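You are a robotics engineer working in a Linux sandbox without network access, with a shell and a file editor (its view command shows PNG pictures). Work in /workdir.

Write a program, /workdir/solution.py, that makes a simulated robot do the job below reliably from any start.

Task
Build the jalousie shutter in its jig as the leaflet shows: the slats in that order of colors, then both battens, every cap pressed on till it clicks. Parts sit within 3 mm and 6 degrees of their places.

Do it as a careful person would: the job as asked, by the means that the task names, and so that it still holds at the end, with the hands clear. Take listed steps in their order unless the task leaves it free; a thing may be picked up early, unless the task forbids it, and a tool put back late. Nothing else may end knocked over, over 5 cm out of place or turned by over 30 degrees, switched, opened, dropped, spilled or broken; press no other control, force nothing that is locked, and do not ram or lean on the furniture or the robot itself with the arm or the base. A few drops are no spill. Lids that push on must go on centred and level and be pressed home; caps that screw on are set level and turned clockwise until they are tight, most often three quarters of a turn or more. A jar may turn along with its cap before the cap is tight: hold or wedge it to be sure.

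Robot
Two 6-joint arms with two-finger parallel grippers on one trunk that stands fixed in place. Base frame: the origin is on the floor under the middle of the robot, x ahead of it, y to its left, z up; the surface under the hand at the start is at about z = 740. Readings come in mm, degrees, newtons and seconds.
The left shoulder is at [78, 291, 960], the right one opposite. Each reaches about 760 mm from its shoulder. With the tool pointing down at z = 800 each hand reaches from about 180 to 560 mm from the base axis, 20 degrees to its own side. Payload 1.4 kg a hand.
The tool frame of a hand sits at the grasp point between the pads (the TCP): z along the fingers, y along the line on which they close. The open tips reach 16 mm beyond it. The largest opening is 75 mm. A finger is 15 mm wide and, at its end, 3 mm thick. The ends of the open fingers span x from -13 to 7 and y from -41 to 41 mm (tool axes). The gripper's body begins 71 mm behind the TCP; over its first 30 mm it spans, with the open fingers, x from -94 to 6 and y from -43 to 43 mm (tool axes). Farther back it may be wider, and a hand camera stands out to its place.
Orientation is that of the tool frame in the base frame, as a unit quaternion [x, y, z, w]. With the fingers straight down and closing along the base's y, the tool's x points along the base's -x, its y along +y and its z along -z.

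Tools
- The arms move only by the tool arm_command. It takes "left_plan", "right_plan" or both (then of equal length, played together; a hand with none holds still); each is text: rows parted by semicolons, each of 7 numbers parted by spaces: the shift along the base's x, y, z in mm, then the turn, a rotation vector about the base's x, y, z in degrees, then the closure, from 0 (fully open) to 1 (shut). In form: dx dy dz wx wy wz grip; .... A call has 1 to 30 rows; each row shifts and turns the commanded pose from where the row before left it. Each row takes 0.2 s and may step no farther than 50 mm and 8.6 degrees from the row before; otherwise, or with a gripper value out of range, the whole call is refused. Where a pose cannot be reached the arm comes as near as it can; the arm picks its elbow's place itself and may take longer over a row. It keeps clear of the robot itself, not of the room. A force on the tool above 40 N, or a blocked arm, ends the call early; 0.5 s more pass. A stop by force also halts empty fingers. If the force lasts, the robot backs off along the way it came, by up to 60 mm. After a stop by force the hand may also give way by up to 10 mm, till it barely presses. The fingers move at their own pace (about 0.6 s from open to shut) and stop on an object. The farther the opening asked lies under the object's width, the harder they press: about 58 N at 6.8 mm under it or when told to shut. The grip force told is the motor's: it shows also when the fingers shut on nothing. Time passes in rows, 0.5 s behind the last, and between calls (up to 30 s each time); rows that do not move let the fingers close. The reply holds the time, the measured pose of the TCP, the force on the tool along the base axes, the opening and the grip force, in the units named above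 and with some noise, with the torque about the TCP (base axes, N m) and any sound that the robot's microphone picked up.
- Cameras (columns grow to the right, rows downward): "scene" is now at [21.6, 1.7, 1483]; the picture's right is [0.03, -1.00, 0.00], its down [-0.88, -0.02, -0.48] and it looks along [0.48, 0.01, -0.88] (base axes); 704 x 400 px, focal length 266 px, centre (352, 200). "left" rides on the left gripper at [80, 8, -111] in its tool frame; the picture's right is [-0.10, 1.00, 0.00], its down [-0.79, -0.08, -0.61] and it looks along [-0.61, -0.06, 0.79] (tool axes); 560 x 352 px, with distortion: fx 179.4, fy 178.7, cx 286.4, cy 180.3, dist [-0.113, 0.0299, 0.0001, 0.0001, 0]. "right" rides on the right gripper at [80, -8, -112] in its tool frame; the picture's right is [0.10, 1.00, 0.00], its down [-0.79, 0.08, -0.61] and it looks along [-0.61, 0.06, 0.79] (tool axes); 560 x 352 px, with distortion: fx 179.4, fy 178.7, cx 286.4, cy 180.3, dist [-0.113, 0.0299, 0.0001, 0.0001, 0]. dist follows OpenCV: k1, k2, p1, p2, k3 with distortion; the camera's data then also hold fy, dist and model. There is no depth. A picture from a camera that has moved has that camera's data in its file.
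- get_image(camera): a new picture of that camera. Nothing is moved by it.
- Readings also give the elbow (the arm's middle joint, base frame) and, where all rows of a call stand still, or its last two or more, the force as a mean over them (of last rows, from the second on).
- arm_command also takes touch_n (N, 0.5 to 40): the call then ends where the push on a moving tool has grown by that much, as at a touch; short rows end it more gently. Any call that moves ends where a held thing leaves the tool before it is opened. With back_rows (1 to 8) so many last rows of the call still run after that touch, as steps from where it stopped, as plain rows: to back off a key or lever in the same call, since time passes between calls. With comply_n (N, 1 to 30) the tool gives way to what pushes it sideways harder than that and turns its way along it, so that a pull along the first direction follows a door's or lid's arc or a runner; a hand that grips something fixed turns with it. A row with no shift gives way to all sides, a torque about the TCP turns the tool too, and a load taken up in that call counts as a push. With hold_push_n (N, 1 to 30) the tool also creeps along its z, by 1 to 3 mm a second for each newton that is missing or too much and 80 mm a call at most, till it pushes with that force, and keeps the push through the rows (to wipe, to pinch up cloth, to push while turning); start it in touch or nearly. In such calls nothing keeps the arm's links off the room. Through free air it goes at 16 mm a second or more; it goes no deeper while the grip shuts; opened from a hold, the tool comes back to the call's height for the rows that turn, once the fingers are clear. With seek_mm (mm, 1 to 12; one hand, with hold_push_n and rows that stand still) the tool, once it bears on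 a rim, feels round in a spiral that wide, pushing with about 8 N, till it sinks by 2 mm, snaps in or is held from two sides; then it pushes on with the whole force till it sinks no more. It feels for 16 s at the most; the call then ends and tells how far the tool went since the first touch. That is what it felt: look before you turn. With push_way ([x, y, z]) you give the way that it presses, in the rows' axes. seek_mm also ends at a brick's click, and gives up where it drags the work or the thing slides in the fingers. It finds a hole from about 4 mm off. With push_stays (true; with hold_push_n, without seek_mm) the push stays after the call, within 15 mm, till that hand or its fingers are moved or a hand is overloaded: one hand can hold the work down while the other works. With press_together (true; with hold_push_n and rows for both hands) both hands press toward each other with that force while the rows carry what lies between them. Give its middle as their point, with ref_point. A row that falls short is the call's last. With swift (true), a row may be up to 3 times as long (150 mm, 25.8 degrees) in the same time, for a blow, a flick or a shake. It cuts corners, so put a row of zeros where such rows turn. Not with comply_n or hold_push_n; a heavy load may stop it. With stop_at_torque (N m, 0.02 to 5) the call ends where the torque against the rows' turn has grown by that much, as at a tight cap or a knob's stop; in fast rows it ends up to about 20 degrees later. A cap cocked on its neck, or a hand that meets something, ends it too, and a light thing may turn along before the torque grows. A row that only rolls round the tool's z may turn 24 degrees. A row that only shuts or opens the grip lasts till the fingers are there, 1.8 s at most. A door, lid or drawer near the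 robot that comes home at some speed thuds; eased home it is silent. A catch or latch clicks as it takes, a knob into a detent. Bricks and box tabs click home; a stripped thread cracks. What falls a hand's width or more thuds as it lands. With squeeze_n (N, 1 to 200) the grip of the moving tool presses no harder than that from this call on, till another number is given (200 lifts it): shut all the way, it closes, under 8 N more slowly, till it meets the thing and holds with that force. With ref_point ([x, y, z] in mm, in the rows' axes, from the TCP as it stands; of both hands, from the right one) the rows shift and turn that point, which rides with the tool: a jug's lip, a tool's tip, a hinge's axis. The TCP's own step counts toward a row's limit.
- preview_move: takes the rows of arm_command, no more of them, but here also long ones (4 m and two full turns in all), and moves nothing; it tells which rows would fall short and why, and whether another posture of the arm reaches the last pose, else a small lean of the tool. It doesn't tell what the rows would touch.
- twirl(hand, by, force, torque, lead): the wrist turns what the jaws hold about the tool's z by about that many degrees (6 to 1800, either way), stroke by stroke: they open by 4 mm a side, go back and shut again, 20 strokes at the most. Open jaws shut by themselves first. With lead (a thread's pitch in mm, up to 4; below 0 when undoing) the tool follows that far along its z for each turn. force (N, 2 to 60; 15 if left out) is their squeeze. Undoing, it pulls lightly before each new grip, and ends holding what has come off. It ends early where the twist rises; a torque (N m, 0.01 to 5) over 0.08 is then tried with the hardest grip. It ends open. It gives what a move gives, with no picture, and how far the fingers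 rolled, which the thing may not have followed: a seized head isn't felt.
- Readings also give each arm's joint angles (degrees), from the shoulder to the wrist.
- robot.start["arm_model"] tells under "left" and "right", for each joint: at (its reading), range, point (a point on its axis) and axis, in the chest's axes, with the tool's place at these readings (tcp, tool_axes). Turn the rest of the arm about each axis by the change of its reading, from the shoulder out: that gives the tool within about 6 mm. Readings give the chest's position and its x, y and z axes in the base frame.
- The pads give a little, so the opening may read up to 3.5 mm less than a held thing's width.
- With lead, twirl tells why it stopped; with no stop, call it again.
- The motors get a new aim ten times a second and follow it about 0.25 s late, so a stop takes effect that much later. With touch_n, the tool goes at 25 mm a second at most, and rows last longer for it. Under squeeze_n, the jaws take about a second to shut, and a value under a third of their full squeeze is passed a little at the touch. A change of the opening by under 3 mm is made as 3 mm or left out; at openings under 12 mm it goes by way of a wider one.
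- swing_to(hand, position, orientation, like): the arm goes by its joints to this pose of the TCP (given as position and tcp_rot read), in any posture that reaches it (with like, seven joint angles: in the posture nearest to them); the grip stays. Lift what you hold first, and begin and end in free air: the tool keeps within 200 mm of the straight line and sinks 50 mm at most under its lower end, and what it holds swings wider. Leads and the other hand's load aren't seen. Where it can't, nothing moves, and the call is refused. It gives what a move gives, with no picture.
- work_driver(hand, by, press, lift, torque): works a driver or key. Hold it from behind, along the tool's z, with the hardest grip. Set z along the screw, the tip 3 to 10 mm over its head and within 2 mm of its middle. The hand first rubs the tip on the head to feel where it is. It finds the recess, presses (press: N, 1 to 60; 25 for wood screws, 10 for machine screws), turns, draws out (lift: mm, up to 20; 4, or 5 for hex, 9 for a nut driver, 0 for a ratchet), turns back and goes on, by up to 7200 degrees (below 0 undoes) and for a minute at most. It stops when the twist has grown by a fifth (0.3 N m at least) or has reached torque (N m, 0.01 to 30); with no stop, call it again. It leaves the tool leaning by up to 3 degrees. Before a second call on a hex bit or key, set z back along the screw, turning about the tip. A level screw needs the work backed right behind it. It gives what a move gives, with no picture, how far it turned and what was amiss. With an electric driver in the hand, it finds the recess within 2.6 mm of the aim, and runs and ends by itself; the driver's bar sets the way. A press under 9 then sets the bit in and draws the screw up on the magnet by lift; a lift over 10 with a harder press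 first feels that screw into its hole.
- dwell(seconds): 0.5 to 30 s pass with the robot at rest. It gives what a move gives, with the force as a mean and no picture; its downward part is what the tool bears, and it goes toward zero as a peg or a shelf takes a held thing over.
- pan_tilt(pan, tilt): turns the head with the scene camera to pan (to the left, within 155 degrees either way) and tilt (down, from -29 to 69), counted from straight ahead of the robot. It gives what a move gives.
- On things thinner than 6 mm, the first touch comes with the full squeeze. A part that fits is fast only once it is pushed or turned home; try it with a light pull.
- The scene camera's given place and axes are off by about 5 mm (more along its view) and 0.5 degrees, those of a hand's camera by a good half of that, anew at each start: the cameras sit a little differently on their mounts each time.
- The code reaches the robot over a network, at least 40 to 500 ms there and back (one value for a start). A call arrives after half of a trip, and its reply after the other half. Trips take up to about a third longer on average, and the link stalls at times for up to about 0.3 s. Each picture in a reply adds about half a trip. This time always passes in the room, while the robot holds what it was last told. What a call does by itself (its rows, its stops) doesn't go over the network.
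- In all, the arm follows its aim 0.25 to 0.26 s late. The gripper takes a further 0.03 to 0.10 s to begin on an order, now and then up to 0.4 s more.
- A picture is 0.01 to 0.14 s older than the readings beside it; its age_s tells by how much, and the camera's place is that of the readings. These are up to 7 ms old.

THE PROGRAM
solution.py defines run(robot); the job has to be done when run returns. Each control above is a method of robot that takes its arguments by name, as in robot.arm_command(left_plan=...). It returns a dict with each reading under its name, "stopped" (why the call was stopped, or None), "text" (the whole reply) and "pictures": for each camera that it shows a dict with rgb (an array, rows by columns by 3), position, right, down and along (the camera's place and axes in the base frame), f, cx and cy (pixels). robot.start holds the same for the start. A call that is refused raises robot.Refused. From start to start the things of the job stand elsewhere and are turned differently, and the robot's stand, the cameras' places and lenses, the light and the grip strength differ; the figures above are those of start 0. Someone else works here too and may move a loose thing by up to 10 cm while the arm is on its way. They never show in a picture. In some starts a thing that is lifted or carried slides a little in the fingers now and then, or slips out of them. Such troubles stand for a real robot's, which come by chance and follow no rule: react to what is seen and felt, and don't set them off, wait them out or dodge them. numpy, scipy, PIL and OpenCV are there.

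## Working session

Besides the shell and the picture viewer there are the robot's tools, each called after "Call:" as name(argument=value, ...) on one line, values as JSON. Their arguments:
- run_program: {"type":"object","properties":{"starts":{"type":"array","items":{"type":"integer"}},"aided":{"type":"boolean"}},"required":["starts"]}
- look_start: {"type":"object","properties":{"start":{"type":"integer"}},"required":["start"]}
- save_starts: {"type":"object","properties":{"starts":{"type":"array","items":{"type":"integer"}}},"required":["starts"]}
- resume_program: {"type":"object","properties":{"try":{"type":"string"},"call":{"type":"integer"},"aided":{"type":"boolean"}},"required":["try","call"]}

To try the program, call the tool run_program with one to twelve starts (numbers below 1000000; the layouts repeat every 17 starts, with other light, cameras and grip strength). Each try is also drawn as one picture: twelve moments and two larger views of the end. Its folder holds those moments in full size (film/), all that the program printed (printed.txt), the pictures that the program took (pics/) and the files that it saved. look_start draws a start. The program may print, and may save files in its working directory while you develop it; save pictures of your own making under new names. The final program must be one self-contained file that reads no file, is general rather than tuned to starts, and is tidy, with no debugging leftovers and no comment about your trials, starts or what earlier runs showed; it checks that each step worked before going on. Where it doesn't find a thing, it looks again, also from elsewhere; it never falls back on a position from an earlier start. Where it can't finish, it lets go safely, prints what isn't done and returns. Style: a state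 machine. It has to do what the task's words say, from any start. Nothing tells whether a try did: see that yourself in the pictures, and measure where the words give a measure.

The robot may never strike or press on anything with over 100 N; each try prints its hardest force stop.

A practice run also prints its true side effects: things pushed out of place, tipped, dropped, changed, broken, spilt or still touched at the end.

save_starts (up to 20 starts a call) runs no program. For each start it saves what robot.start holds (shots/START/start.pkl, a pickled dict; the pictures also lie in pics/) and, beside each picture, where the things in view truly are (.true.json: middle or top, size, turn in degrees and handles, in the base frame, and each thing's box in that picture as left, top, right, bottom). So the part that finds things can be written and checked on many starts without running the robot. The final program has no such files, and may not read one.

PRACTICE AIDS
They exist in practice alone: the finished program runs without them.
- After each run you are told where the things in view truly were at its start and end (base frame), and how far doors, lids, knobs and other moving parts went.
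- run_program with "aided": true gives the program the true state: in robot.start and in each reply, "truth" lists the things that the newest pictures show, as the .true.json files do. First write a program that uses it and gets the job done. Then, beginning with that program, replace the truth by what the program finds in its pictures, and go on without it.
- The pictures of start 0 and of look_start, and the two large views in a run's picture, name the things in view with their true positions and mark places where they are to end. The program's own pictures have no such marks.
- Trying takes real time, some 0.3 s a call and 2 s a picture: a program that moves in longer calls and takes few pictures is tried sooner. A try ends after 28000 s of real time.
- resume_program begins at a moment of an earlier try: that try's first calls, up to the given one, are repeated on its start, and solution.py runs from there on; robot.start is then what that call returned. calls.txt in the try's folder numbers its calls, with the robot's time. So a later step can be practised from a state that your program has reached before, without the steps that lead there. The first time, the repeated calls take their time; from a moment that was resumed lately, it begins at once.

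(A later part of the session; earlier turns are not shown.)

```bash
cd /workdir; cat src/d_survey.py src/e_plan.py
```

```text
# ---------------------------------------------------------------- finding things

BENCH = np.array([[-380.0, -595.0], [450.0, 595.0]])
STRIPE = 10.7


def on_table(thing, shifts, yaw):
    """The covariance of a thing that rests on the table."""
    return spread(thing, (shifts, shifts, 0.3, 0.1, 0.1, yaw))


def find_frame(view):
    frame = Frame(shift(560.0, 50.0, TABLE))
    sweep(view, frame, [], 260, 6.5, np.arange(-30, 31, 5))
    sweep(view, frame, [], 8, 2, np.arange(-4, 5))
    if Fit(frame, [(view, frame)], [], spread(frame, (3, 3, 1e-3, 1e-3, 1e-3, 1))).share < 0.5:
        raise Trouble('the frame is not in sight')
    return frame


def coverage(view, slat, things):
    """How much of a standing slat's upper part shows its colour."""
    points = carry(slat.pose, grid(np.linspace(-68, 68, 12), (0,), (15, 21)))
    points = points[view.shows(points, things)]
    return np.minimum(sample(view.shade(slat.colour), view.project(points)), 1).mean() if len(points) > 6 else 0.0


class Bench:
    """All that stands on the table."""

    def __init__(self, view):
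        self.frame = find_frame(view)
        self.pins, self.jig = Pins(self.frame.pose), Jig(self.frame.pose)
        self.next_bench = Thing([box((-100, 700), (BENCH[0, Y] - 700, BENCH[0, Y] - 150), (0, 180))], self.frame.pose)
        self.holders, self.loose, self.fitted, self.mirages = [], [], [], []
        self.leaflet = Leaflet(self.frame.pose @ shift(220.0, 0.0, Leaflet.RAISED) @ turn(Y, Leaflet.LEAN))
        self.steady(view)
        sweep(view, self.leaflet, [self.frame], 130, 5, np.arange(-30, 31, 3), 2.0)
        sweep(view, self.leaflet, [self.frame], 8, 2, np.arange(-3, 4), 2.0)
        fit = Fit(self.leaflet, [(view, self.leaflet)], [self.frame], spread(self.leaflet, (5, 5, 2, 0.5, 1, 2)))
        if fit.share < 0.4:
            raise Trouble('the leaflet is not in sight')

    def fixtures(self):
        return [self.frame, self.pins, self.jig, self.leaflet, self.next_bench] + self.fitted

    def things(self, without=None):
        return [thing for thing in self.fixtures() + self.holders + self.loose if thing is not without]

    def steady(self, view):
        """Corrects the pose of the head's camera by what it sees of the frame."""
        best_fit(view, [(view, self.frame)], self.fitted, spread(view, (4, 4, 7, 0.4, 0.4, 0.4)), 0.8, 6)

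    def take_stock(self, view):
        """Finds the parts that are loose on the table."""
        slats = self.find_slats(view)
        self.holders = [Holder(slat.pose) for slat in slats if slat.stands()]
        self.loose = slats + self.find_battens(view)
        self.loose += self.find_caps(view)

    def blobs(self, view, colour, height, things):
        """Yields the places, at a height over the table, that each patch of a colour covers."""
        _, labels = cv2.connectedComponents((view.shade(colour) > 0.5).astype(np.uint8))
        rows, columns = np.nonzero(labels)
        places = view.on_level(np.c_[columns, rows], TABLE + height)
        labels = labels[rows, columns] * (view.shows(places, things) & ~hidden(places, view.pose[:3, 3], self.fitted, 5))
        for label in np.unique(labels[labels > 0]):
            middle = carry(inverse(self.frame.pose), places[labels == label]).mean(0)[:2]
            if (BENCH[0] < middle).all() and (middle < BENCH[1]).all():
                yield places[labels == label]

    def long_blobs(self, view, colour, height):
        """Yields a pose, with its x along the patch, for each patch that is as long as a part."""
        for places in self.blobs(view, colour, height, self.fixtures()):
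            if len(places) > 25:
                middle = places.mean(0)
                way = np.linalg.svd(places - middle, full_matrices=False)[2][0]
                ends = np.percentile((places - middle) @ way, (1, 99))
                if ends[1] - ends[0] > 90:
                    yield shift(*middle + way * ends.mean()) @ turn(Z, np.degrees(np.arctan2(way[Y], way[X])))

    def is_free(self, part):
        return distance(carry(part.pose, part.SOLID.skin(14)), self.fixtures()).min() > -5

    def find_battens(self, view):
        found, things = [], self.fixtures()
        for pose in self.long_blobs(view, 'green', BATTEN_HALF[Z]):
            batten = Batten(pose)
            sweep(view, batten, things, 21, 3, np.arange(-6, 7, 2))
            if sweep(view, batten, things, 4, 1, np.arange(-1.5, 2, 0.5)) > 0.55 and self.is_free(batten):
                found.append(batten)
        return found

    def find_slats(self, view):
        """The slats that stand in their holder, and any that lie flat."""
        candidates, found, things = [], [], self.fixtures()
        for colour in SLAT_COLOURS:
            for pose in self.long_blobs(view, colour, SLAT_STANDS):
                candidates.append(Slat(pose, colour))
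            for pose in self.long_blobs(view, colour, SLAT_HALF[Y]):
                candidates.append(Slat(pose @ turn(X, 90.0), colour))
        for slat in candidates:
            sweep(view, slat, things, 40, 4, np.arange(-24, 25, 4))
        scores = np.array([sweep(view, slat, things, 4, 1, np.arange(-3, 4)) for slat in candidates])
        for index in np.argsort(-scores)[:(scores > 0.45).sum()]:
            slat = candidates[index]
            if self.is_free(slat) and all(norm(slat.place() - other.place()) > 45 for other in found):
                found += [slat] + (self.neighbours(view, slat) if slat.stands() else [])
        return found

    def neighbours(self, view, first):
        """The slats in the other slots of the holder."""
        found, things = [], self.fixtures()
        for slot in range(1 - len(GROOVES), len(GROOVES)):
            pose = first.pose @ shift(y=slot * HOLDER_PITCH)
            slat = max((Slat(pose, colour) for colour in SLAT_COLOURS), key=lambda slat: coverage(view, slat, things))
            if slot and coverage(view, slat, things) > 0.6:
                found.append(slat)
        return found

    def find_caps(self, view):
        """The caps on the table, the clearest first."""
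        found, things = [], self.things()
        for places in self.blobs(view, 'brass', CAP_HEIGHT / 2, things):
            if len(places) >= 3 and np.ptp(places, axis=0).max() < 45:
                cap = Cap(shift(*places.mean(0)))
                score = sweep(view, cap, things, 6, 1.5, width=1.5)
                if score > 0.55 and distance(cap.place(), things) > CAP_RADIUS - 2:
                    found.append((score, cap))
        return [cap for _, cap in sorted(found, key=lambda candidate: -candidate[0])
                if all(norm(cap.place() - place) > 12 for place in self.mirages)]

    def read_order(self, view):
        """How much the leaflet's view from above speaks for each colour in each groove, counted from the right."""
        spots = carry(self.leaflet.pose, grid((0,), np.arange(-208.0, -98.0), np.arange(54.0, 72.0, 2)))
        if not view.shows(spots, [self.frame]).all():
            return np.zeros((len(GROOVES), len(SLAT_COLOURS)))
        profile = sample(view.rgb, view.project(spots).reshape(110, -1, 2)).mean(1)
        first = np.convolve(profile.min(1), np.ones(round(len(GROOVES) * STRIPE)), 'valid').argmin()
        red, green, blue = profile[np.round(first + STRIPE * (np.arange(len(GROOVES)) + 0.5)).astype(int)].T
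        return np.c_[red - 1.3 * green + 0.3 * blue, 0.7 * (green - blue), 1.2 * (blue - red) + 15]


# ---------------------------------------------------------------- grips and berths

PAD, TIP = np.array([2.0, 0.0, 12.0]), np.array([[-3.0, 0.0, 16.0], [6.0, 0.0, 16.0]])
UPRIGHT = np.array([0.0, 0.0, -1.0])
GAPE, LET_GO = 14.0, 7.0


class Grips:
    """Poses of the tool in a part's axes, the widths that they close on, and how awkward they are."""

    def __init__(self, poses, widths, costs):
        self.poses = np.reshape(poses, (-1, 4, 4))
        self.widths, self.costs = (np.broadcast_to(values, len(self.poses)) for values in (widths, costs))

    def __getitem__(self, which):
        return Grips(self.poses[which], self.widths[which], self.costs[which])

    def __add__(self, other):
        return Grips(np.r_[self.poses, other.poses], np.r_[self.widths, other.widths], np.r_[self.costs, other.costs])

    def __len__(self):
        return len(self.poses)

    def plus(self, costs):
        """Those grips that are still possible with these further costs."""
        return Grips(self.poses, self.widths, self.costs + costs)[np.isfinite(costs)]

    def shortlist(self, count, chance):
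        return self[np.argsort(self.costs + chance.exponential(0.6, len(self)))[:count]]

    def under(self, symmetries):
        count = len(symmetries)
        return Grips(symmetries @ self.poses[:, None], self.widths.repeat(count), self.costs.repeat(count))


def pinch(offset, lean, floor):
    """Grips from above that close along y at x = offset, lean toward x, and reach down to z = floor."""
    leaning = turn(Y, -lean) @ DOWN
    lowest = carry(leaning, TIP - PAD)[..., Z].min(-1)
    return shift(offset, 0.0, floor - lowest) @ leaning @ shift(*-PAD)


def slat_grips():
    """By the faces, or by the long edges when it lies flat."""
    offset, lean = grid(np.arange(-48, 49, 12), np.arange(-20, 56, 5)).T
    costs = (offset / 45) ** 2 + ((lean - 20) / 40) ** 2
    return (Grips(pinch(offset, lean, SLAT_HALF[Z] - 15), 2 * SLAT_HALF[Y], costs)
            + Grips(turn(X, -90.0) @ pinch(offset, lean, 1 - SLAT_HALF[Y]), 2 * SLAT_HALF[Z], costs + 1)[::3])


def batten_grips():
    """Across the width, or rolled so that the pads bear on two opposite edges."""
    offset, lean, roll = grid(np.arange(-90, 91, 18), np.arange(-24, 65, 8), (0, -15, 15, -22, 22, -29, 29)).T
    cos, sin = np.cos(np.radians(roll)), np.abs(np.sin(np.radians(roll)))
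    bite = np.where(roll == 0, BATTEN_HALF[Z] - 1, np.abs(BATTEN_HALF[Y] * sin - BATTEN_HALF[Z] * cos) + 5)
    costs = (offset / 80) ** 2 + ((lean - 15) / 45) ** 2 + (roll / 18) ** 2
    widths = 2 * (BATTEN_HALF[Y] * cos + BATTEN_HALF[Z] * sin)
    return Grips(turn(X, roll) @ pinch(offset, lean, -bite), widths, costs)


def cap_grips():
    lean = np.arange(0.0, 58.0, 2.5)
    return Grips(pinch(0.0, lean, 3 - CAP_HEIGHT / 2), 2 * CAP_RADIUS, ((lean - 15) / 30) ** 2)


HALF_TURNS = np.array([np.eye(4)] + [turn(axis, 180.0) for axis in (Z, X, Y)])
GRIPS = {Slat: slat_grips(), Batten: batten_grips(), Cap: cap_grips()}
PART_SKIN = {kind: kind.SOLID.skin(14) for kind in GRIPS}
SYMMETRIES = {Slat: HALF_TURNS, Batten: HALF_TURNS, Cap: turn(Z, np.arange(0.0, 360.0, 7.5))}


class Berth:
    """Where a part belongs. It goes in along its z and meets the frame `entry` mm before it is home;
    `releases` lists how far from home it may be let go."""

    def __init__(self, name, kind, colour, home, entry, releases):
        self.name, self.kind, self.colour, self.home = name, kind, colour, home
        self.entry, self.releases, self.way = entry, releases, -home[:3, Z]

    def short_of(self, pose, length):
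        return shift(*-length * self.way) @ pose

    def miss(self, pose, wanted):
        """By how much a part's leading end is off the way that it should take."""
        corners = carry(wanted, self.kind.SOLID.corners)
        leading = self.kind.SOLID.corners[corners @ self.way > (corners @ self.way).max() - 1]
        if self.kind is Cap:
            leading = leading.mean(0, keepdims=True)
        return norm(np.cross(carry(pose, leading) - carry(wanted, leading), self.way)).max()


def berths(frame, order):
    """The leaflet's steps: the slats from the right, the far and the near batten, and the caps."""
    result = [Berth(f'slat {number + 1}', Slat, colour, frame.pose @ shift(0.0, y + 14.8, 25.9) @ turn(X, GROOVE_SLANT),
                    52.0, (4, 8, 12, 17, 23)) for number, (y, colour) in enumerate(zip(GROOVES, order))]
    result += [Berth(f'the {name} batten', Batten, 'green', frame.pose @ shift(x, 0.0, FRAME_TOP + BATTEN_HALF[Z])
                     @ turn(Z, 90.0), PIN_TOP - FRAME_TOP, (2, 5, 8, 11))
               for name, x in (('far', PINS[0, X]), ('near', PINS[-1, X]))]
    height = FRAME_TOP + 2 * BATTEN_HALF[Z]
    return result + [Berth(f'cap {number + 1}', Cap, 'brass', frame.pose @ shift(x, y, height + CAP_HEIGHT / 2),
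                           PIN_TOP - height, (0,)) for number, (x, y) in enumerate(PINS)]


# ---------------------------------------------------------------- planning

PARKED = np.array([-45.0, 2.0, 98.0, 65.0, 90.0, 0.0])
STAND_OFF, CLEAR_OF_TRUNK = 40.0, 160.0
SWAP_COST, RELAY_COST = 2.0, 3.0


def strain(slack, least):
    """The cost of working near the limits of an arm."""
    return np.where(slack > least, 18 / (np.maximum(slack, 0) + 2), np.inf)


class Planner:
    """Chooses grips, hand-overs, viewpoints and routes that the arms can reach and that touch nothing."""

    def __init__(self, arms, bench, chance):
        self.arms, self.bench, self.chance, self.spots = arms, bench, chance, {}

    def other(self, arm):
        return self.arms[arm is self.arms[0]]

    def uniform(self, low, high, count):
        return self.chance.uniform(low, high, (count,) + np.shape(low))

    def room(self, arm, tools, openings, things):
        """How much room the hand has to spare at each pose. The fingertips may go right down to the table."""
        points, margins = arm.skin(tools, openings)
        height = points[..., Z] - TABLE
        height = np.where((margins == 0) & (height > 0.3), np.inf, height - 0.3)
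        return (np.minimum(distance(points, things, 40.0), height) - margins).min(-1)

    def whole_room(self, arm, angles, opening, things, laden=True):
        """The same for the whole arm with what it carries."""
        frames = arm.calibration.frames(angles)
        points, margins = arm.skin(frames[:, 6], opening)
        if laden and arm.part:
            load = carry(frames[:, 6] @ inverse(arm.grip), PART_SKIN[type(arm.part)])
            points, margins = np.concatenate([points, load], 1), np.r_[margins, np.zeros(load.shape[1])]
        trunk = points[..., X].min(-1) - CLEAR_OF_TRUNK
        points = np.concatenate([points] + [carry(frames[:, joint], LINK_SKIN[joint][:, :3]) for joint in LINKS], 1)
        margins = np.concatenate([margins] + [LINK_SKIN[joint][:, 3] for joint in LINKS])
        return np.minimum(trunk, (np.minimum(distance(points, things), points[..., Z] - TABLE) - margins).min(-1))

    def obstacles(self, arm):
        other = self.other(arm)
        return self.bench.things() + other.body() + ([other.part] if other.part else [])

    def rate(self, arm, tools, openings, way, stretch, things):
        """The cost of working at each of these poses of the tool, coming along a way."""
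        stations = shift(*np.outer(-way, (0, 0.4 * stretch, stretch)))[:, None] @ tools.reshape(-1, 4, 4)
        costs = strain(arm.calibration.solve(stations)[1].min(0), 2.5)
        openings = np.broadcast_to(openings, tools.shape[:-2]).ravel()
        for which in np.array_split(np.flatnonzero(np.isfinite(costs)), np.isfinite(costs).sum() // 300 + 1):
            room = self.room(arm, stations[:, which], openings[which], things).min(0)
            costs[which] += np.where(room > 0, 4 / (np.maximum(room, 0) + 2), np.inf)
        return costs.reshape(tools.shape[:-2])

    def grips(self, arm, kind):
        """The grips in which the palm and the camera stay off the part."""
        grips, palm = GRIPS[kind], PALM_SKIN[arm.side]
        return grips[(kind.SOLID.distance(carry(grips.poses, palm[:, :3])) - palm[:, 3]).min(-1) > 4]

    def picking(self, arm, part, grips):
        """The cost of picking a part up, for each grip and symmetry."""
        tools = part.pose @ SYMMETRIES[type(part)] @ grips.poses[:, None]
        return self.rate(arm, tools, grips.widths[:, None] + GAPE, UPRIGHT, STAND_OFF, self.bench.things(part))

    def placing(self, arm, berth, grips):
        """The cost of putting a part in its berth, for each grip, symmetry and point of release."""
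        tools = berth.home @ SYMMETRIES[berth.kind] @ grips.poses[:, None]
        return np.stack([self.rate(arm, berth.short_of(tools, release), grips.widths[:, None] + LET_GO, berth.way,
                                   berth.entry + 25 - release, self.bench.things()) + 0.07 * release
                         for release in berth.releases], -1)

    def meetings(self, kind):
        """Poses in free air in which a part might change hands."""
        poses = shift(*self.uniform((320, -120, 900), (480, 120, 1020), 3000).T)
        poses[:, :3, :3] = Rotation.from_quat(self.chance.normal(size=(3000, 4))).as_matrix()
        return self.in_free_air(kind, poses)

    def in_free_air(self, kind, poses):
        return poses[carry(poses, kind.SOLID.corners)[..., Z].min(-1) > TABLE + 125]

    def swapping(self, giver, gives, takes, meetings):
        """Yields, for each grip of the giver, the cost of handing over to each of the taker's at each meeting."""
        taker = self.other(giver)
        giving, taking = (strain(arm.calibration.solve(meetings @ grips.poses[:, None])[1], 10)
                          for arm, grips in ((giver, gives), (taker, takes)))
        points, margins = taker.skin(takes.poses, takes.widths + GAPE)
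        for pose, width, cost in zip(gives.poses, gives.widths, giving):
            room = (distance(points, giver.hand(pose, width + GAPE)) - margins).min(-1)
            yield np.where(room > 10, SWAP_COST + 15 / np.maximum(room, 1) + takes.costs, np.inf)[:, None] + cost + taking

    def takes(self, taker, berth, swaps):
        """The best grips for the hand that takes a part over, with what the rest of the way costs."""
        grips = self.grips(taker, berth.kind)
        grips = grips.shortlist(120, self.chance) if swaps else grips
        return self.onward(taker, berth, grips, swaps).shortlist(24, self.chance).under(SYMMETRIES[berth.kind])

    def relays(self, berth):
        """Free spots before the frame from which a cap can go straight to its berth, and what that costs."""
        if berth not in self.spots:
            spots = self.bench.frame.pose @ shift(*grid((-260, -190), np.arange(-180, 181, 90), (CAP_HEIGHT / 2,)).T)
            spots = spots[distance(spots[:, :3, 3], self.bench.things()) > 45]
            costs = np.full(len(spots), np.inf)
            for arm in self.arms:
                grips = self.onward(arm, berth, self.grips(arm, Cap), 0).shortlist(3, self.chance)
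                for index, spot in enumerate(spots):
                    picking = self.picking(arm, Cap(spot), grips).min(1) + grips.costs
                    costs[index] = picking.min(initial=costs[index])
            self.spots[berth] = [(Berth('the table', Cap, 'brass', spots[index], 0.0, (0,)), costs[index] + RELAY_COST)
                                 for index in np.argsort(costs) if np.isfinite(costs[index])]
        return self.spots[berth]

    def onward(self, arm, berth, grips, swaps):
        """Adds to these grips the cost of bringing a part to its berth, changing grips at most so often."""
        if not len(grips):
            return grips
        direct = grips.plus(self.placing(arm, berth, grips).min((1, 2)))
        if not swaps:
            return direct
        few = grips.shortlist(5 if berth.kind is Cap else 30, self.chance)
        if berth.kind is Cap:
            costs = [self.placing(arm, spot, few).min((1, 2)) + cost for spot, cost in self.relays(berth)[:8]]
            return direct + few.plus(np.min(costs + [np.full(len(few), np.inf)], 0))
        takes = self.takes(self.other(arm), berth, swaps - 1)
        costs = [each.min(initial=np.inf) for each in self.swapping(arm, few, takes, self.meetings(berth.kind))]
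        return direct + few.plus(np.array(costs))

    def first_grip(self, parts, berth, arms):
        """The part to pick up for a berth, the arm and the grip; None if it cannot be done."""
        picks, options = [], []
        for part, arm in itertools.product(parts, arms):
            grips = self.grips(arm, berth.kind)
            picks.append((part, arm, grips.plus(self.picking(arm, part, grips).min(1))))
        for swaps, good_enough in enumerate((5.5, 1e3, 1e3)):
            for part, arm, grips in picks:
                grips = self.onward(arm, berth, grips, swaps)
                if len(grips):
                    options.append((grips.costs.min(), part, arm, grips[grips.costs.argmin()]))
            options.sort(key=lambda option: option[0])
            if options and options[0][0] < good_enough:
                return options[0][1:]
        return None

    def hand_over(self, giver, berth, swaps):
        """The cost, the taker's grip and the part's pose for the best hand-over; None if there is none."""
        takes, meetings, best = self.takes(self.other(giver), berth, swaps - 1), self.meetings(berth.kind), None
        for _ in range(3):
            costs = next(self.swapping(giver, Grips(giver.grip, giver.width, 0.0), takes, meetings))
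            costs += 0.004 * norm(giver.calibration.solve(meetings @ giver.grip)[0] - giver.aim)
            ranked = list(zip(*np.unravel_index(np.argsort(costs, None)[:min(np.isfinite(costs).sum(), 60)], costs.shape)))
            best = next(((costs[take, meeting], takes[take], meetings[meeting]) for take, meeting in ranked
                         if self.can_meet(giver, takes[take], meetings[meeting])), best)
            if ranked:
                near = meetings[[meeting for _, meeting in ranked[:12]]].repeat(100, 0)
                meetings = self.in_free_air(berth.kind, moved(near, self.chance.normal(0, (25,) * 3 + (10,) * 3, (len(near), 6))))
        return best

    def can_meet(self, giver, take, pose):
        """Tells whether each hand can come and go while the other holds the part at this pose."""
        taker, backs = self.other(giver), shift(z=-np.linspace(0, STAND_OFF + 15, 4))
        (giving, slack), (taking, more) = (arm.calibration.solve(pose @ grip @ backs)
                                           for arm, grip in ((giver, giver.grip), (taker, take.poses[0])))
        things, gape = self.bench.things(), max(take.widths[0], giver.width) + GAPE
        return (min(slack.min(), more.min()) > 5
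                and self.whole_room(giver, giving, gape, things + taker.body(taking[0], gape), False).min() > 8
                and self.whole_room(taker, taking, gape, things + giver.body(giving[0], gape)).min() > 8)

    def viewpoints(self, arm, spot, distances, room, things, count):
        """Angles at which the arm has room and its camera sees a spot beyond the fingertips."""
        toward = spot - shoulder(arm.side)
        heading, tilt, lean, aside, ahead, far = self.uniform((-110, -40, 0, -35, 3, distances[0]),
                                                              (110, 40, 80, 35, 26, distances[1]), 8000).T
        seen = shift(*arm.calibration.mount[:3, 3]) @ turn(X, aside) @ turn(Y, -ahead) @ shift(z=far)
        tools = (shift(*spot) @ turn(Z, heading + np.degrees(np.arctan2(toward[Y], toward[X]))) @ turn(X, tilt)
                 @ turn(Y, -lean) @ DOWN @ shift(*-seen[:, :3, 3].T))
        angles, slack = arm.calibration.solve(tools)
        angles, found = angles[slack > 8], np.zeros((0, 6))
        for some in np.array_split(angles, len(angles) // 300 + 1):
            if len(found) < count:
                found = np.vstack([found, some[self.whole_room(arm, some, FULL_OPENING, things) > room]])
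        return found[:count]

    def insight(self, arm, angles, opening, part, others):
        """What a picture from these angles would tell about a part's pose relative to the frame."""
        body, things = arm.body(angles, opening), self.bench.things(part) + [part]
        view = View(arm.lens, body[2].pose @ arm.calibration.mount, body[:3] + others)
        frame, edges = Edges(view, self.bench.frame, things).slopes(view), Edges(view, part, things)
        both = np.c_[edges.slopes(part), edges.slopes(view)]
        information = both.T @ both
        information[6:, 6:] += frame.T @ frame + inverse(spread(view, (1.5, 1.5, 1.5, 0.25, 0.25, 0.25)))
        return information[:6, :6] - information[:6, 6:] @ np.linalg.solve(information[6:, 6:], information[6:, :6])

    def watching(self, worker, part, stations):
        """Angles from which the idle arm best sees a part in the other's hand, clear of that hand's stations."""
        watcher = self.other(worker)
        hand = worker.body()
        things = self.bench.things() + [part] + [thing for angles in stations for thing in worker.body(angles)]
        known = self.insight(worker, worker.aim, worker.width, part, []) + inverse(spread(part, (2,) * 6))
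        candidates = self.viewpoints(watcher, part.place(), (150, 400), 20, things, 60)
        if self.whole_room(watcher, watcher.aim[None], FULL_OPENING, things)[0] > 20:
            candidates = np.vstack([candidates, watcher.aim])
        sizes = np.r_[1, 1, 1, [np.radians(max(norm(part.SOLID.extent), 25))] * 3] ** 2
        costs = [np.sqrt(np.diag(inverse(known + self.insight(watcher, angles, FULL_OPENING, part, hand))) @ sizes)
                 * (1 + 0.001 * norm(angles - watcher.aim)) for angles in candidates]
        return np.vstack([candidates[np.argsort(costs)], PARKED])

    def route(self, arm, goal, wanted):
        """Waypoints by which the arm gets to these angles without touching anything; None if there are none."""
        things, opening = self.obstacles(arm), max(arm.opening, arm.width)
        ends = np.array([arm.aim, goal])
        lifts = shift(*self.uniform((-90, -60, 30), (10, 60, 170), 20).T)
        lifted = arm.calibration.solve(lifts[:, None] @ arm.calibration.frames(ends)[:, 6])[0].reshape(-1, 6)
        between = ends[0] + self.uniform((0,), (1,), 50) * (goal - ends[0]) + self.chance.normal(0, 22, (50, 6))
        nodes = np.vstack([ends, PARKED, lifted, between])
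        angles, slack = arm.calibration.solve(arm.calibration.frames(nodes)[:, 6])
        rooms = self.whole_room(arm, nodes, opening, things)
        usable = (np.arange(len(nodes)) < 2) | ((slack > 5) & (rooms > wanted + 5) & (norm(angles - nodes) < 1))
        if rooms[1] < 0:
            return None
        nodes, rooms = nodes[usable], rooms[usable]
        lengths = norm((nodes[:, None] - nodes) * (1, 1, 0.8, 0.5, 0.4, 0.3)) + 3
        proven = np.zeros(lengths.shape, bool)
        for _ in range(150):
            total, before = dijkstra(lengths, indices=1, return_predecessors=True)
            if not np.isfinite(total[0]):
                return None
            path = [0]
            while path[-1] != 1:
                path.append(before[path[-1]])
            for a, b in zip(path, path[1:]):
                if not proven[a, b]:
                    room = self.whole_room(arm, np.array(arm.steps(nodes[a], nodes[b], 12)), opening, things).min()
                    if room < min(wanted, min(rooms[a], rooms[b]) - 1, max(0.7 * min(rooms[a], rooms[b]), 0)):
                        lengths[a, b] = lengths[b, a] = np.inf
                        break
                    proven[a, b] = proven[b, a] = True
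            else:
                return nodes[path[1:]]
        return None
```

```bash
cd /workdir; cat src/f_job.py
```

```text
# ---------------------------------------------------------------- looking, travelling and gripping

class Crew:
    """The head and the two arms at work on the bench."""

    def __init__(self, robot):
        self.link, self.chance = Link(robot), np.random.default_rng(1)
        self.arms = [Arm(self.link, 'left'), Arm(self.link, 'right')]
        self.bench, self.planner, self.oriented = None, None, {}

    def other(self, arm):
        return self.arms[arm is self.arms[0]]

    def things(self):
        return self.bench.things() + [arm.part for arm in self.arms if arm.part]

    def overview(self, pan=0.0, tilt=52.0):
        if norm(np.array(self.link.readings['head pan, tilt']) - (pan, tilt)) > 1:
            self.link.call('pan_tilt', pan=pan, tilt=tilt)
        picture = self.link.picture('scene')
        return View(Lens(picture), camera_pose(picture), self.arms[0].body() + self.arms[1].body(), picture['rgb'])

    def view(self, arm, rgb):
        pose = arm.calibration.camera(arm.joints, arm.sense)
        return View(arm.lens, pose, arm.body()[:3] + self.other(arm).body(), rgb)

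    def orient(self, arm, rgb):
        """Corrects an arm's calibration by what its camera shows of the frame; tells whether it could."""
        view, things = self.view(arm, rgb), self.things()
        pairs, doubt = [(view, self.bench.frame), (view, self.bench.pins)], arm.calibration.doubt(arm.joints, arm.sense)
        if sum(len(Edges(view, thing, things).points) for _, thing in pairs) < 25:
            return False
        lost = blur(view, pairs, things, doubt) > 5
        if lost:
            turn_to_frame(view, self.bench.frame, things, 8)
            doubt = doubt / 4
        fit = best_fit(view, pairs, things, doubt, 0.8, 30 if lost else 4)
        if fit.count < 20 or fit.share < (0.72 if lost else 0.45):
            return False
        arm.learn(fit)
        return True

    def look(self, arm):
        rgb = arm.snap()
        if arm.order is not self.oriented.get(arm) and self.orient(arm, rgb):
            self.oriented[arm] = arm.order
        return self.view(arm, rgb)

    def go(self, arm, goals, wanted=15):
        """Takes an arm to the first of these angles that it can get to."""
        for goal in goals:
            route = self.planner.route(arm, goal, wanted)
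            if route is not None:
                return arm.sweep_through(route)
        raise Trouble(f'the {arm.name} arm finds no free way')

    def go_to(self, arm, pose):
        angles, slack = arm.calibration.solve(pose)
        if slack < 0:
            raise Trouble(f'the {arm.name} arm cannot reach its pose')
        self.go(arm, [angles])

    def park(self, arm):
        if norm(arm.aim - PARKED) > 15:
            arm.opening = arm.opening if arm.part else FULL_OPENING
            self.go(arm, [PARKED])

    def calibrate(self, arm):
        """Looks at the frame from several sides, to find how the camera sits and how the joints err."""
        arm.calibration = Calibration(arm.side)
        arm.restart()
        middle, shots = self.bench.frame.place() + (0, 0, 30), []
        spots = self.planner.viewpoints(arm, middle, (220, 400), 47, self.planner.obstacles(arm), 150)
        while len(spots) and len(shots) < 7:
            seen = np.array([shot[0] for shot in shots] or [spots.mean(0)])
            novelty = norm((spots[:, None] - seen) * (2, 1.5, 1, 1, 1, 0.6)).min(1)
            index = novelty.argmax() if shots else novelty.argmin()
            route, spots = self.planner.route(arm, spots[index], 40), np.delete(spots, index, 0)
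            if route is not None:
                arm.sweep_through(route)
                rgb = arm.snap()
                shots.append((arm.joints, arm.sense, rgb))
        self.go(arm, [PARKED], 40)
        parked = arm.snap(), arm.joints, arm.sense
        arm.calibration.find_mount(arm.lens, [shot[2] for shot in shots] + [parked[0]])
        for _ in range(2):
            missed = []
            for arm.joints, arm.sense, rgb in shots:
                arm.calibration.travel(np.full(6, 90.0))
                if not self.orient(arm, rgb):
                    missed.append((arm.joints, arm.sense, rgb))
            shots = missed
        arm.calibration.travel(np.full(6, 90.0))
        arm.joints, arm.sense = parked[1:]
        arm.aim = arm.turning_point = arm.angles()
        if len(shots) > 2:
            raise Trouble(f'the {arm.name} camera does not find the frame')

    def locate(self, part, views, covariance):
        """Fits a part to these views; tells whether they show it, and leaves it as it was if not."""
        start = part.pose
        fit = best_fit(part, [(view, part) for view in views], self.things(), covariance, 0.8, 12)
        if fit.count >= 8 and fit.share >= 0.55:
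            return True
        part.pose = start
        return False

    def spot(self, part, view, reach):
        """Finds a resting part again within some reach of where it was; its holder moves with it."""
        start = part.pose
        sweep(view, part, self.things(), reach, reach / 8, (0,) if isinstance(part, Cap) else np.arange(-4, 4.1, 2))
        if not self.locate(part, [view], spread(part, (1.5, 1.5, 1, 0.3, 0.3, 1.2))):
            part.pose = start
            return False
        if isinstance(part, Slat) and part.stands():
            for thing in self.bench.holders + self.bench.loose:
                if isinstance(thing, Holder) or (isinstance(thing, Slat) and thing.stands() and thing is not part):
                    thing.pose = part.pose @ inverse(start) @ thing.pose
        return True

    def close_on(self, arm, part, grip, way):
        """Brings a hand that stands off along a way onto a part, and shuts it."""
        arm.settle(part.pose @ grip.poses[0], way)
        width = arm.set_jaws(0.0)
        if not -4.5 < width - grip.widths[0] < 2.5:
            arm.set_jaws(grip.widths[0] + GAPE)
            raise Trouble(f'the grip missed the part and shut to {width:.0f} mm')
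        arm.part, arm.grip, arm.width = part, grip.poses[0], grip.widths[0]

    def let_go(self, arm, way, length):
        """Opens a hand a little and draws it back along a way."""
        arm.part = None
        arm.set_jaws(arm.width + LET_GO)
        arm.width = 0.0
        arm.line(shift(*-length * way) @ arm.tool(), 8)

    def slip(self, arm, size):
        """The covariance of a held part, that may have slid between the pads by about this much."""
        pad = arm.tool() @ shift(*PAD)
        tilts = (1.0, 1.0) if isinstance(arm.part, Slat) else (2.0, 2.0)
        return spread(arm.part, (size, 0.6, size, tilts[0], 1.5 * size, tilts[1]), pad)

    def measure(self, arm, size):
        """Finds, with both hands' cameras, how a part sits in the fingers."""
        views = [self.look(self.other(arm)), self.look(arm)]
        if not self.locate(arm.part, views, self.slip(arm, size)):
            raise Trouble('the part is not seen in the hand')
        arm.grip = inverse(arm.part.pose) @ arm.tool()


# ---------------------------------------------------------------- the job

class Job:
    """The state machine: each state is a method that returns the next state."""
    SETBACKS = 14

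    def __init__(self, robot):
        self.crew = Crew(robot)
        self.todo, self.calibrated, self.setbacks = None, [], 0
        self.part = self.arm = self.grip = self.berth = self.target = None
        self.state = self.find_bench

    def run(self):
        while self.state:
            self.step()

    def step(self):
        try:
            self.state = self.state()
        except Trouble as trouble:
            print(f'{self.state.__name__}: {trouble}')
            self.setbacks += 1
            self.state = self.give_up if self.setbacks > self.SETBACKS else self.recover

    def find_bench(self):
        crew = self.crew
        for arm in crew.arms:
            arm.sweep_through([PARKED])
        view = crew.overview()
        crew.bench = Bench(view)
        crew.bench.take_stock(view)
        crew.planner = Planner(crew.arms, crew.bench, crew.chance)
        self.votes = crew.bench.read_order(view)
        return self.calibrate

    def calibrate(self):
        for arm in self.crew.arms:
            if arm not in self.calibrated:
                self.crew.calibrate(arm)
                self.calibrated.append(arm)
        return self.read_leaflet

    def read_leaflet(self):
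        crew, bench = self.crew, self.crew.bench
        panel = carry(bench.leaflet.pose, np.array([[0.0, -155.0, 65.0]]))[0]
        arm = crew.arms[int(panel[Y] < 0)]
        spots = crew.planner.viewpoints(arm, panel, (230, 380), 30, crew.planner.obstacles(arm), 60)
        cameras = arm.calibration.frames(spots)[:, 6] @ arm.calibration.mount
        crew.go(arm, spots[np.argsort(norm(cameras[:, :3, 3] - (panel - 230 * bench.leaflet.pose[:3, X])))])
        view = crew.look(arm)
        best_fit(bench.leaflet, [(view, bench.leaflet)], crew.things(), spread(bench.leaflet, (3, 3, 2, 0.3, 0.5, 0.7)), 0.7, 8)
        self.votes = self.votes + 2 * bench.read_order(view)
        order = [SLAT_COLOURS[index] for index in self.votes.argmax(1)]
        if sorted(order) != sorted(SLAT_COLOURS * 2):
            raise Trouble('the order of the colours is not clear')
        print('the leaflet shows, from the right:', ', '.join(order))
        self.todo = berths(bench.frame, order)
        return self.survey

    def survey(self):
        crew = self.crew
        if not self.todo:
            return self.finish
        for arm in crew.arms:
            crew.park(arm)
        view = crew.overview()
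        crew.bench.steady(view)
        crew.bench.take_stock(view)
        crew.planner = Planner(crew.arms, crew.bench, crew.chance)
        return self.choose

    def choose(self):
        self.berth = self.todo[0]
        parts = [part for part in self.crew.bench.loose if part.colour == self.berth.colour]
        if not parts:
            raise Trouble(f'no part for {self.berth.name} is in sight')
        choice = self.crew.planner.first_grip(parts[:4], self.berth, self.crew.arms)
        if choice is None:
            raise Trouble(f'no grip brings a part to {self.berth.name}')
        self.part, self.arm, self.grip = choice
        return self.pick

    def pick(self):
        crew, arm, part = self.crew, self.arm, self.part
        arm.opening = FULL_OPENING
        crew.go_to(arm, shift(z=STAND_OFF + 10) @ part.pose @ self.best_turn().poses[0])
        view = crew.look(arm)
        if not crew.spot(part, view, 16):
            crew.bench.mirages.append(part.place())
            raise Trouble('the part is not where it was seen')
        for thing in crew.bench.loose:
            if thing is not part and not isinstance(thing, Slat) and norm(thing.place() - part.place()) < 220:
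                crew.spot(thing, view, 10)
        grip = self.best_turn()
        arm.opening = grip.widths[0] + GAPE
        crew.go_to(arm, shift(z=STAND_OFF - 10) @ part.pose @ grip.poses[0])
        arm.settle(shift(z=18.0) @ part.pose @ grip.poses[0], UPRIGHT, 3.0)
        if not crew.spot(part, crew.look(arm), 4):
            raise Trouble('the part is no longer in its place')
        crew.close_on(arm, part, grip, UPRIGHT)
        crew.bench.loose.remove(part)
        arm.line(shift(z=STAND_OFF) @ arm.tool(), 6)
        return self.carry

    def best_turn(self):
        """The chosen grip, turned by the part's symmetry that suits its place best."""
        costs = self.crew.planner.picking(self.arm, self.part, self.grip)[0]
        if not np.isfinite(costs.min()):
            raise Trouble('the part cannot be gripped as planned')
        return self.grip.under(SYMMETRIES[type(self.part)])[costs.argmin()]

    def carry(self):
        crew, arm, planner = self.crew, self.arm, self.crew.planner
        held = Grips(arm.grip, arm.width, 0.0)
        direct = planner.placing(arm, self.berth, held).min()
        if direct < 5:
            return self.present
        if self.berth.kind is Cap:
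            if np.isfinite(direct):
                return self.present
            return self.set_down
        self.swap = planner.hand_over(arm, self.berth, 1)
        if np.isfinite(direct) and (self.swap is None or direct < self.swap[0] + 1):
            return self.present
        self.swap = self.swap or planner.hand_over(arm, self.berth, 2)
        if self.swap is None:
            raise Trouble('the part cannot be passed on')
        return self.hand_over

    def hand_over(self):
        crew, giver, taker, part = self.crew, self.arm, self.crew.other(self.arm), self.part
        _, grip, meeting = self.swap
        crew.go_to(giver, meeting @ giver.grip)
        taker.opening = FULL_OPENING
        crew.go_to(taker, part.pose @ grip.poses[0] @ shift(z=-STAND_OFF - 15))
        for back, size in ((STAND_OFF + 15, 2.0), (22, 0.7)):
            tool = part.pose @ grip.poses[0]
            taker.settle(tool @ shift(z=-back), tool[:3, Z], 3.0)
            view = crew.look(taker)
            if not crew.locate(part, [view], crew.slip(giver, size) + spread(part, (size,) * 3 + (0.5,) * 3)):
                raise Trouble('the part is not seen in the other hand')
            giver.grip = inverse(part.pose) @ giver.tool()
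            taker.opening = grip.widths[0] + GAPE
        crew.close_on(taker, part, grip, tool[:3, Z])
        crew.let_go(giver, giver.tool()[:3, Z], STAND_OFF + 15)
        self.arm = taker
        crew.park(giver)
        return self.carry

    def set_down(self):
        crew, arm = self.crew, self.arm
        held = Grips(arm.grip, arm.width, 0.0)
        options = [(crew.planner.placing(arm, spot, held)[0, :, 0] + cost, spot) for spot, cost in crew.planner.relays(self.berth)]
        costs, spot = min(options, key=lambda option: option[0].min())
        tool = spot.home @ SYMMETRIES[Cap][costs.argmin()] @ arm.grip
        crew.go_to(arm, shift(z=25.0) @ tool)
        crew.look(arm)
        arm.line(shift(z=-1.0) @ tool, 3)
        crew.let_go(arm, UPRIGHT, STAND_OFF)
        return self.survey

    def present(self):
        """Holds the part before its berth, and brings the other hand's camera to watch."""
        crew, arm, berth = self.crew, self.arm, self.berth
        costs = crew.planner.placing(arm, berth, Grips(arm.grip, arm.width, 0.0))[0]
        symmetry, release = np.unravel_index(costs.argmin(), costs.shape)
        self.target, self.release = berth.home @ SYMMETRIES[berth.kind][symmetry], berth.releases[release]
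        stations = [berth.short_of(self.target, length) @ arm.grip for length in (berth.entry + 25, self.release)]
        crew.go_to(arm, stations[0])
        arm.settle(berth.short_of(self.target, berth.entry + 12) @ arm.grip, berth.way, 3.0)
        watcher = crew.other(arm)
        watcher.opening = FULL_OPENING
        crew.go(watcher, crew.planner.watching(arm, self.part, arm.calibration.solve(np.array(stations))[0]))
        crew.measure(arm, 2.5)
        return self.insert

    def insert(self):
        crew, arm, berth, part = self.crew, self.arm, self.berth, self.part
        poised = berth.short_of(self.target, berth.entry + 3)
        arm.settle(poised @ arm.grip, berth.way, 0.9)
        crew.measure(arm, 1.0)
        if berth.miss(part.pose, poised) > 0.6:
            arm.settle(poised @ arm.grip, berth.way, 0.5)
        if berth.kind is Cap:
            return self.press
        arm.line(berth.short_of(self.target, berth.entry - 9) @ arm.grip, 1.5)
        crew.measure(arm, 1.5)
        arm.line(berth.short_of(self.target, self.release) @ arm.grip, 3)
        crew.let_go(arm, berth.way, berth.entry + 10 - self.release)
        return self.check

    def press(self):
        crew, arm, berth = self.crew, self.arm, self.berth
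        heard = arm.line(self.target @ arm.grip, 1.0)
        for force in (8, 16, 24, 30):
            if 'click' not in heard:
                heard = arm.follow([arm.aim], push=force * berth.way)
        arm.follow([arm.aim])
        crew.let_go(arm, berth.way, 25)
        return self.check

    def check(self):
        crew, berth, part = self.crew, self.berth, self.part
        part.pose = self.target
        views = [crew.look(arm) for arm in crew.arms]
        seen = crew.locate(part, views, spread(part, (1, 1, 2, 1, 1, 1), part.pose))
        crew.bench.fitted.append(part)
        self.todo.pop(0)
        crew.park(crew.other(self.arm))
        return self.survey

    def recover(self):
        return self.give_up

    def give_up(self):
        print('not done:', ', '.join(berth.name for berth in self.todo or []))

    def finish(self):
        for arm in self.crew.arms:
            self.crew.park(arm)
        print('the shutter is built')


def run(robot):
    Job(robot).run()
```

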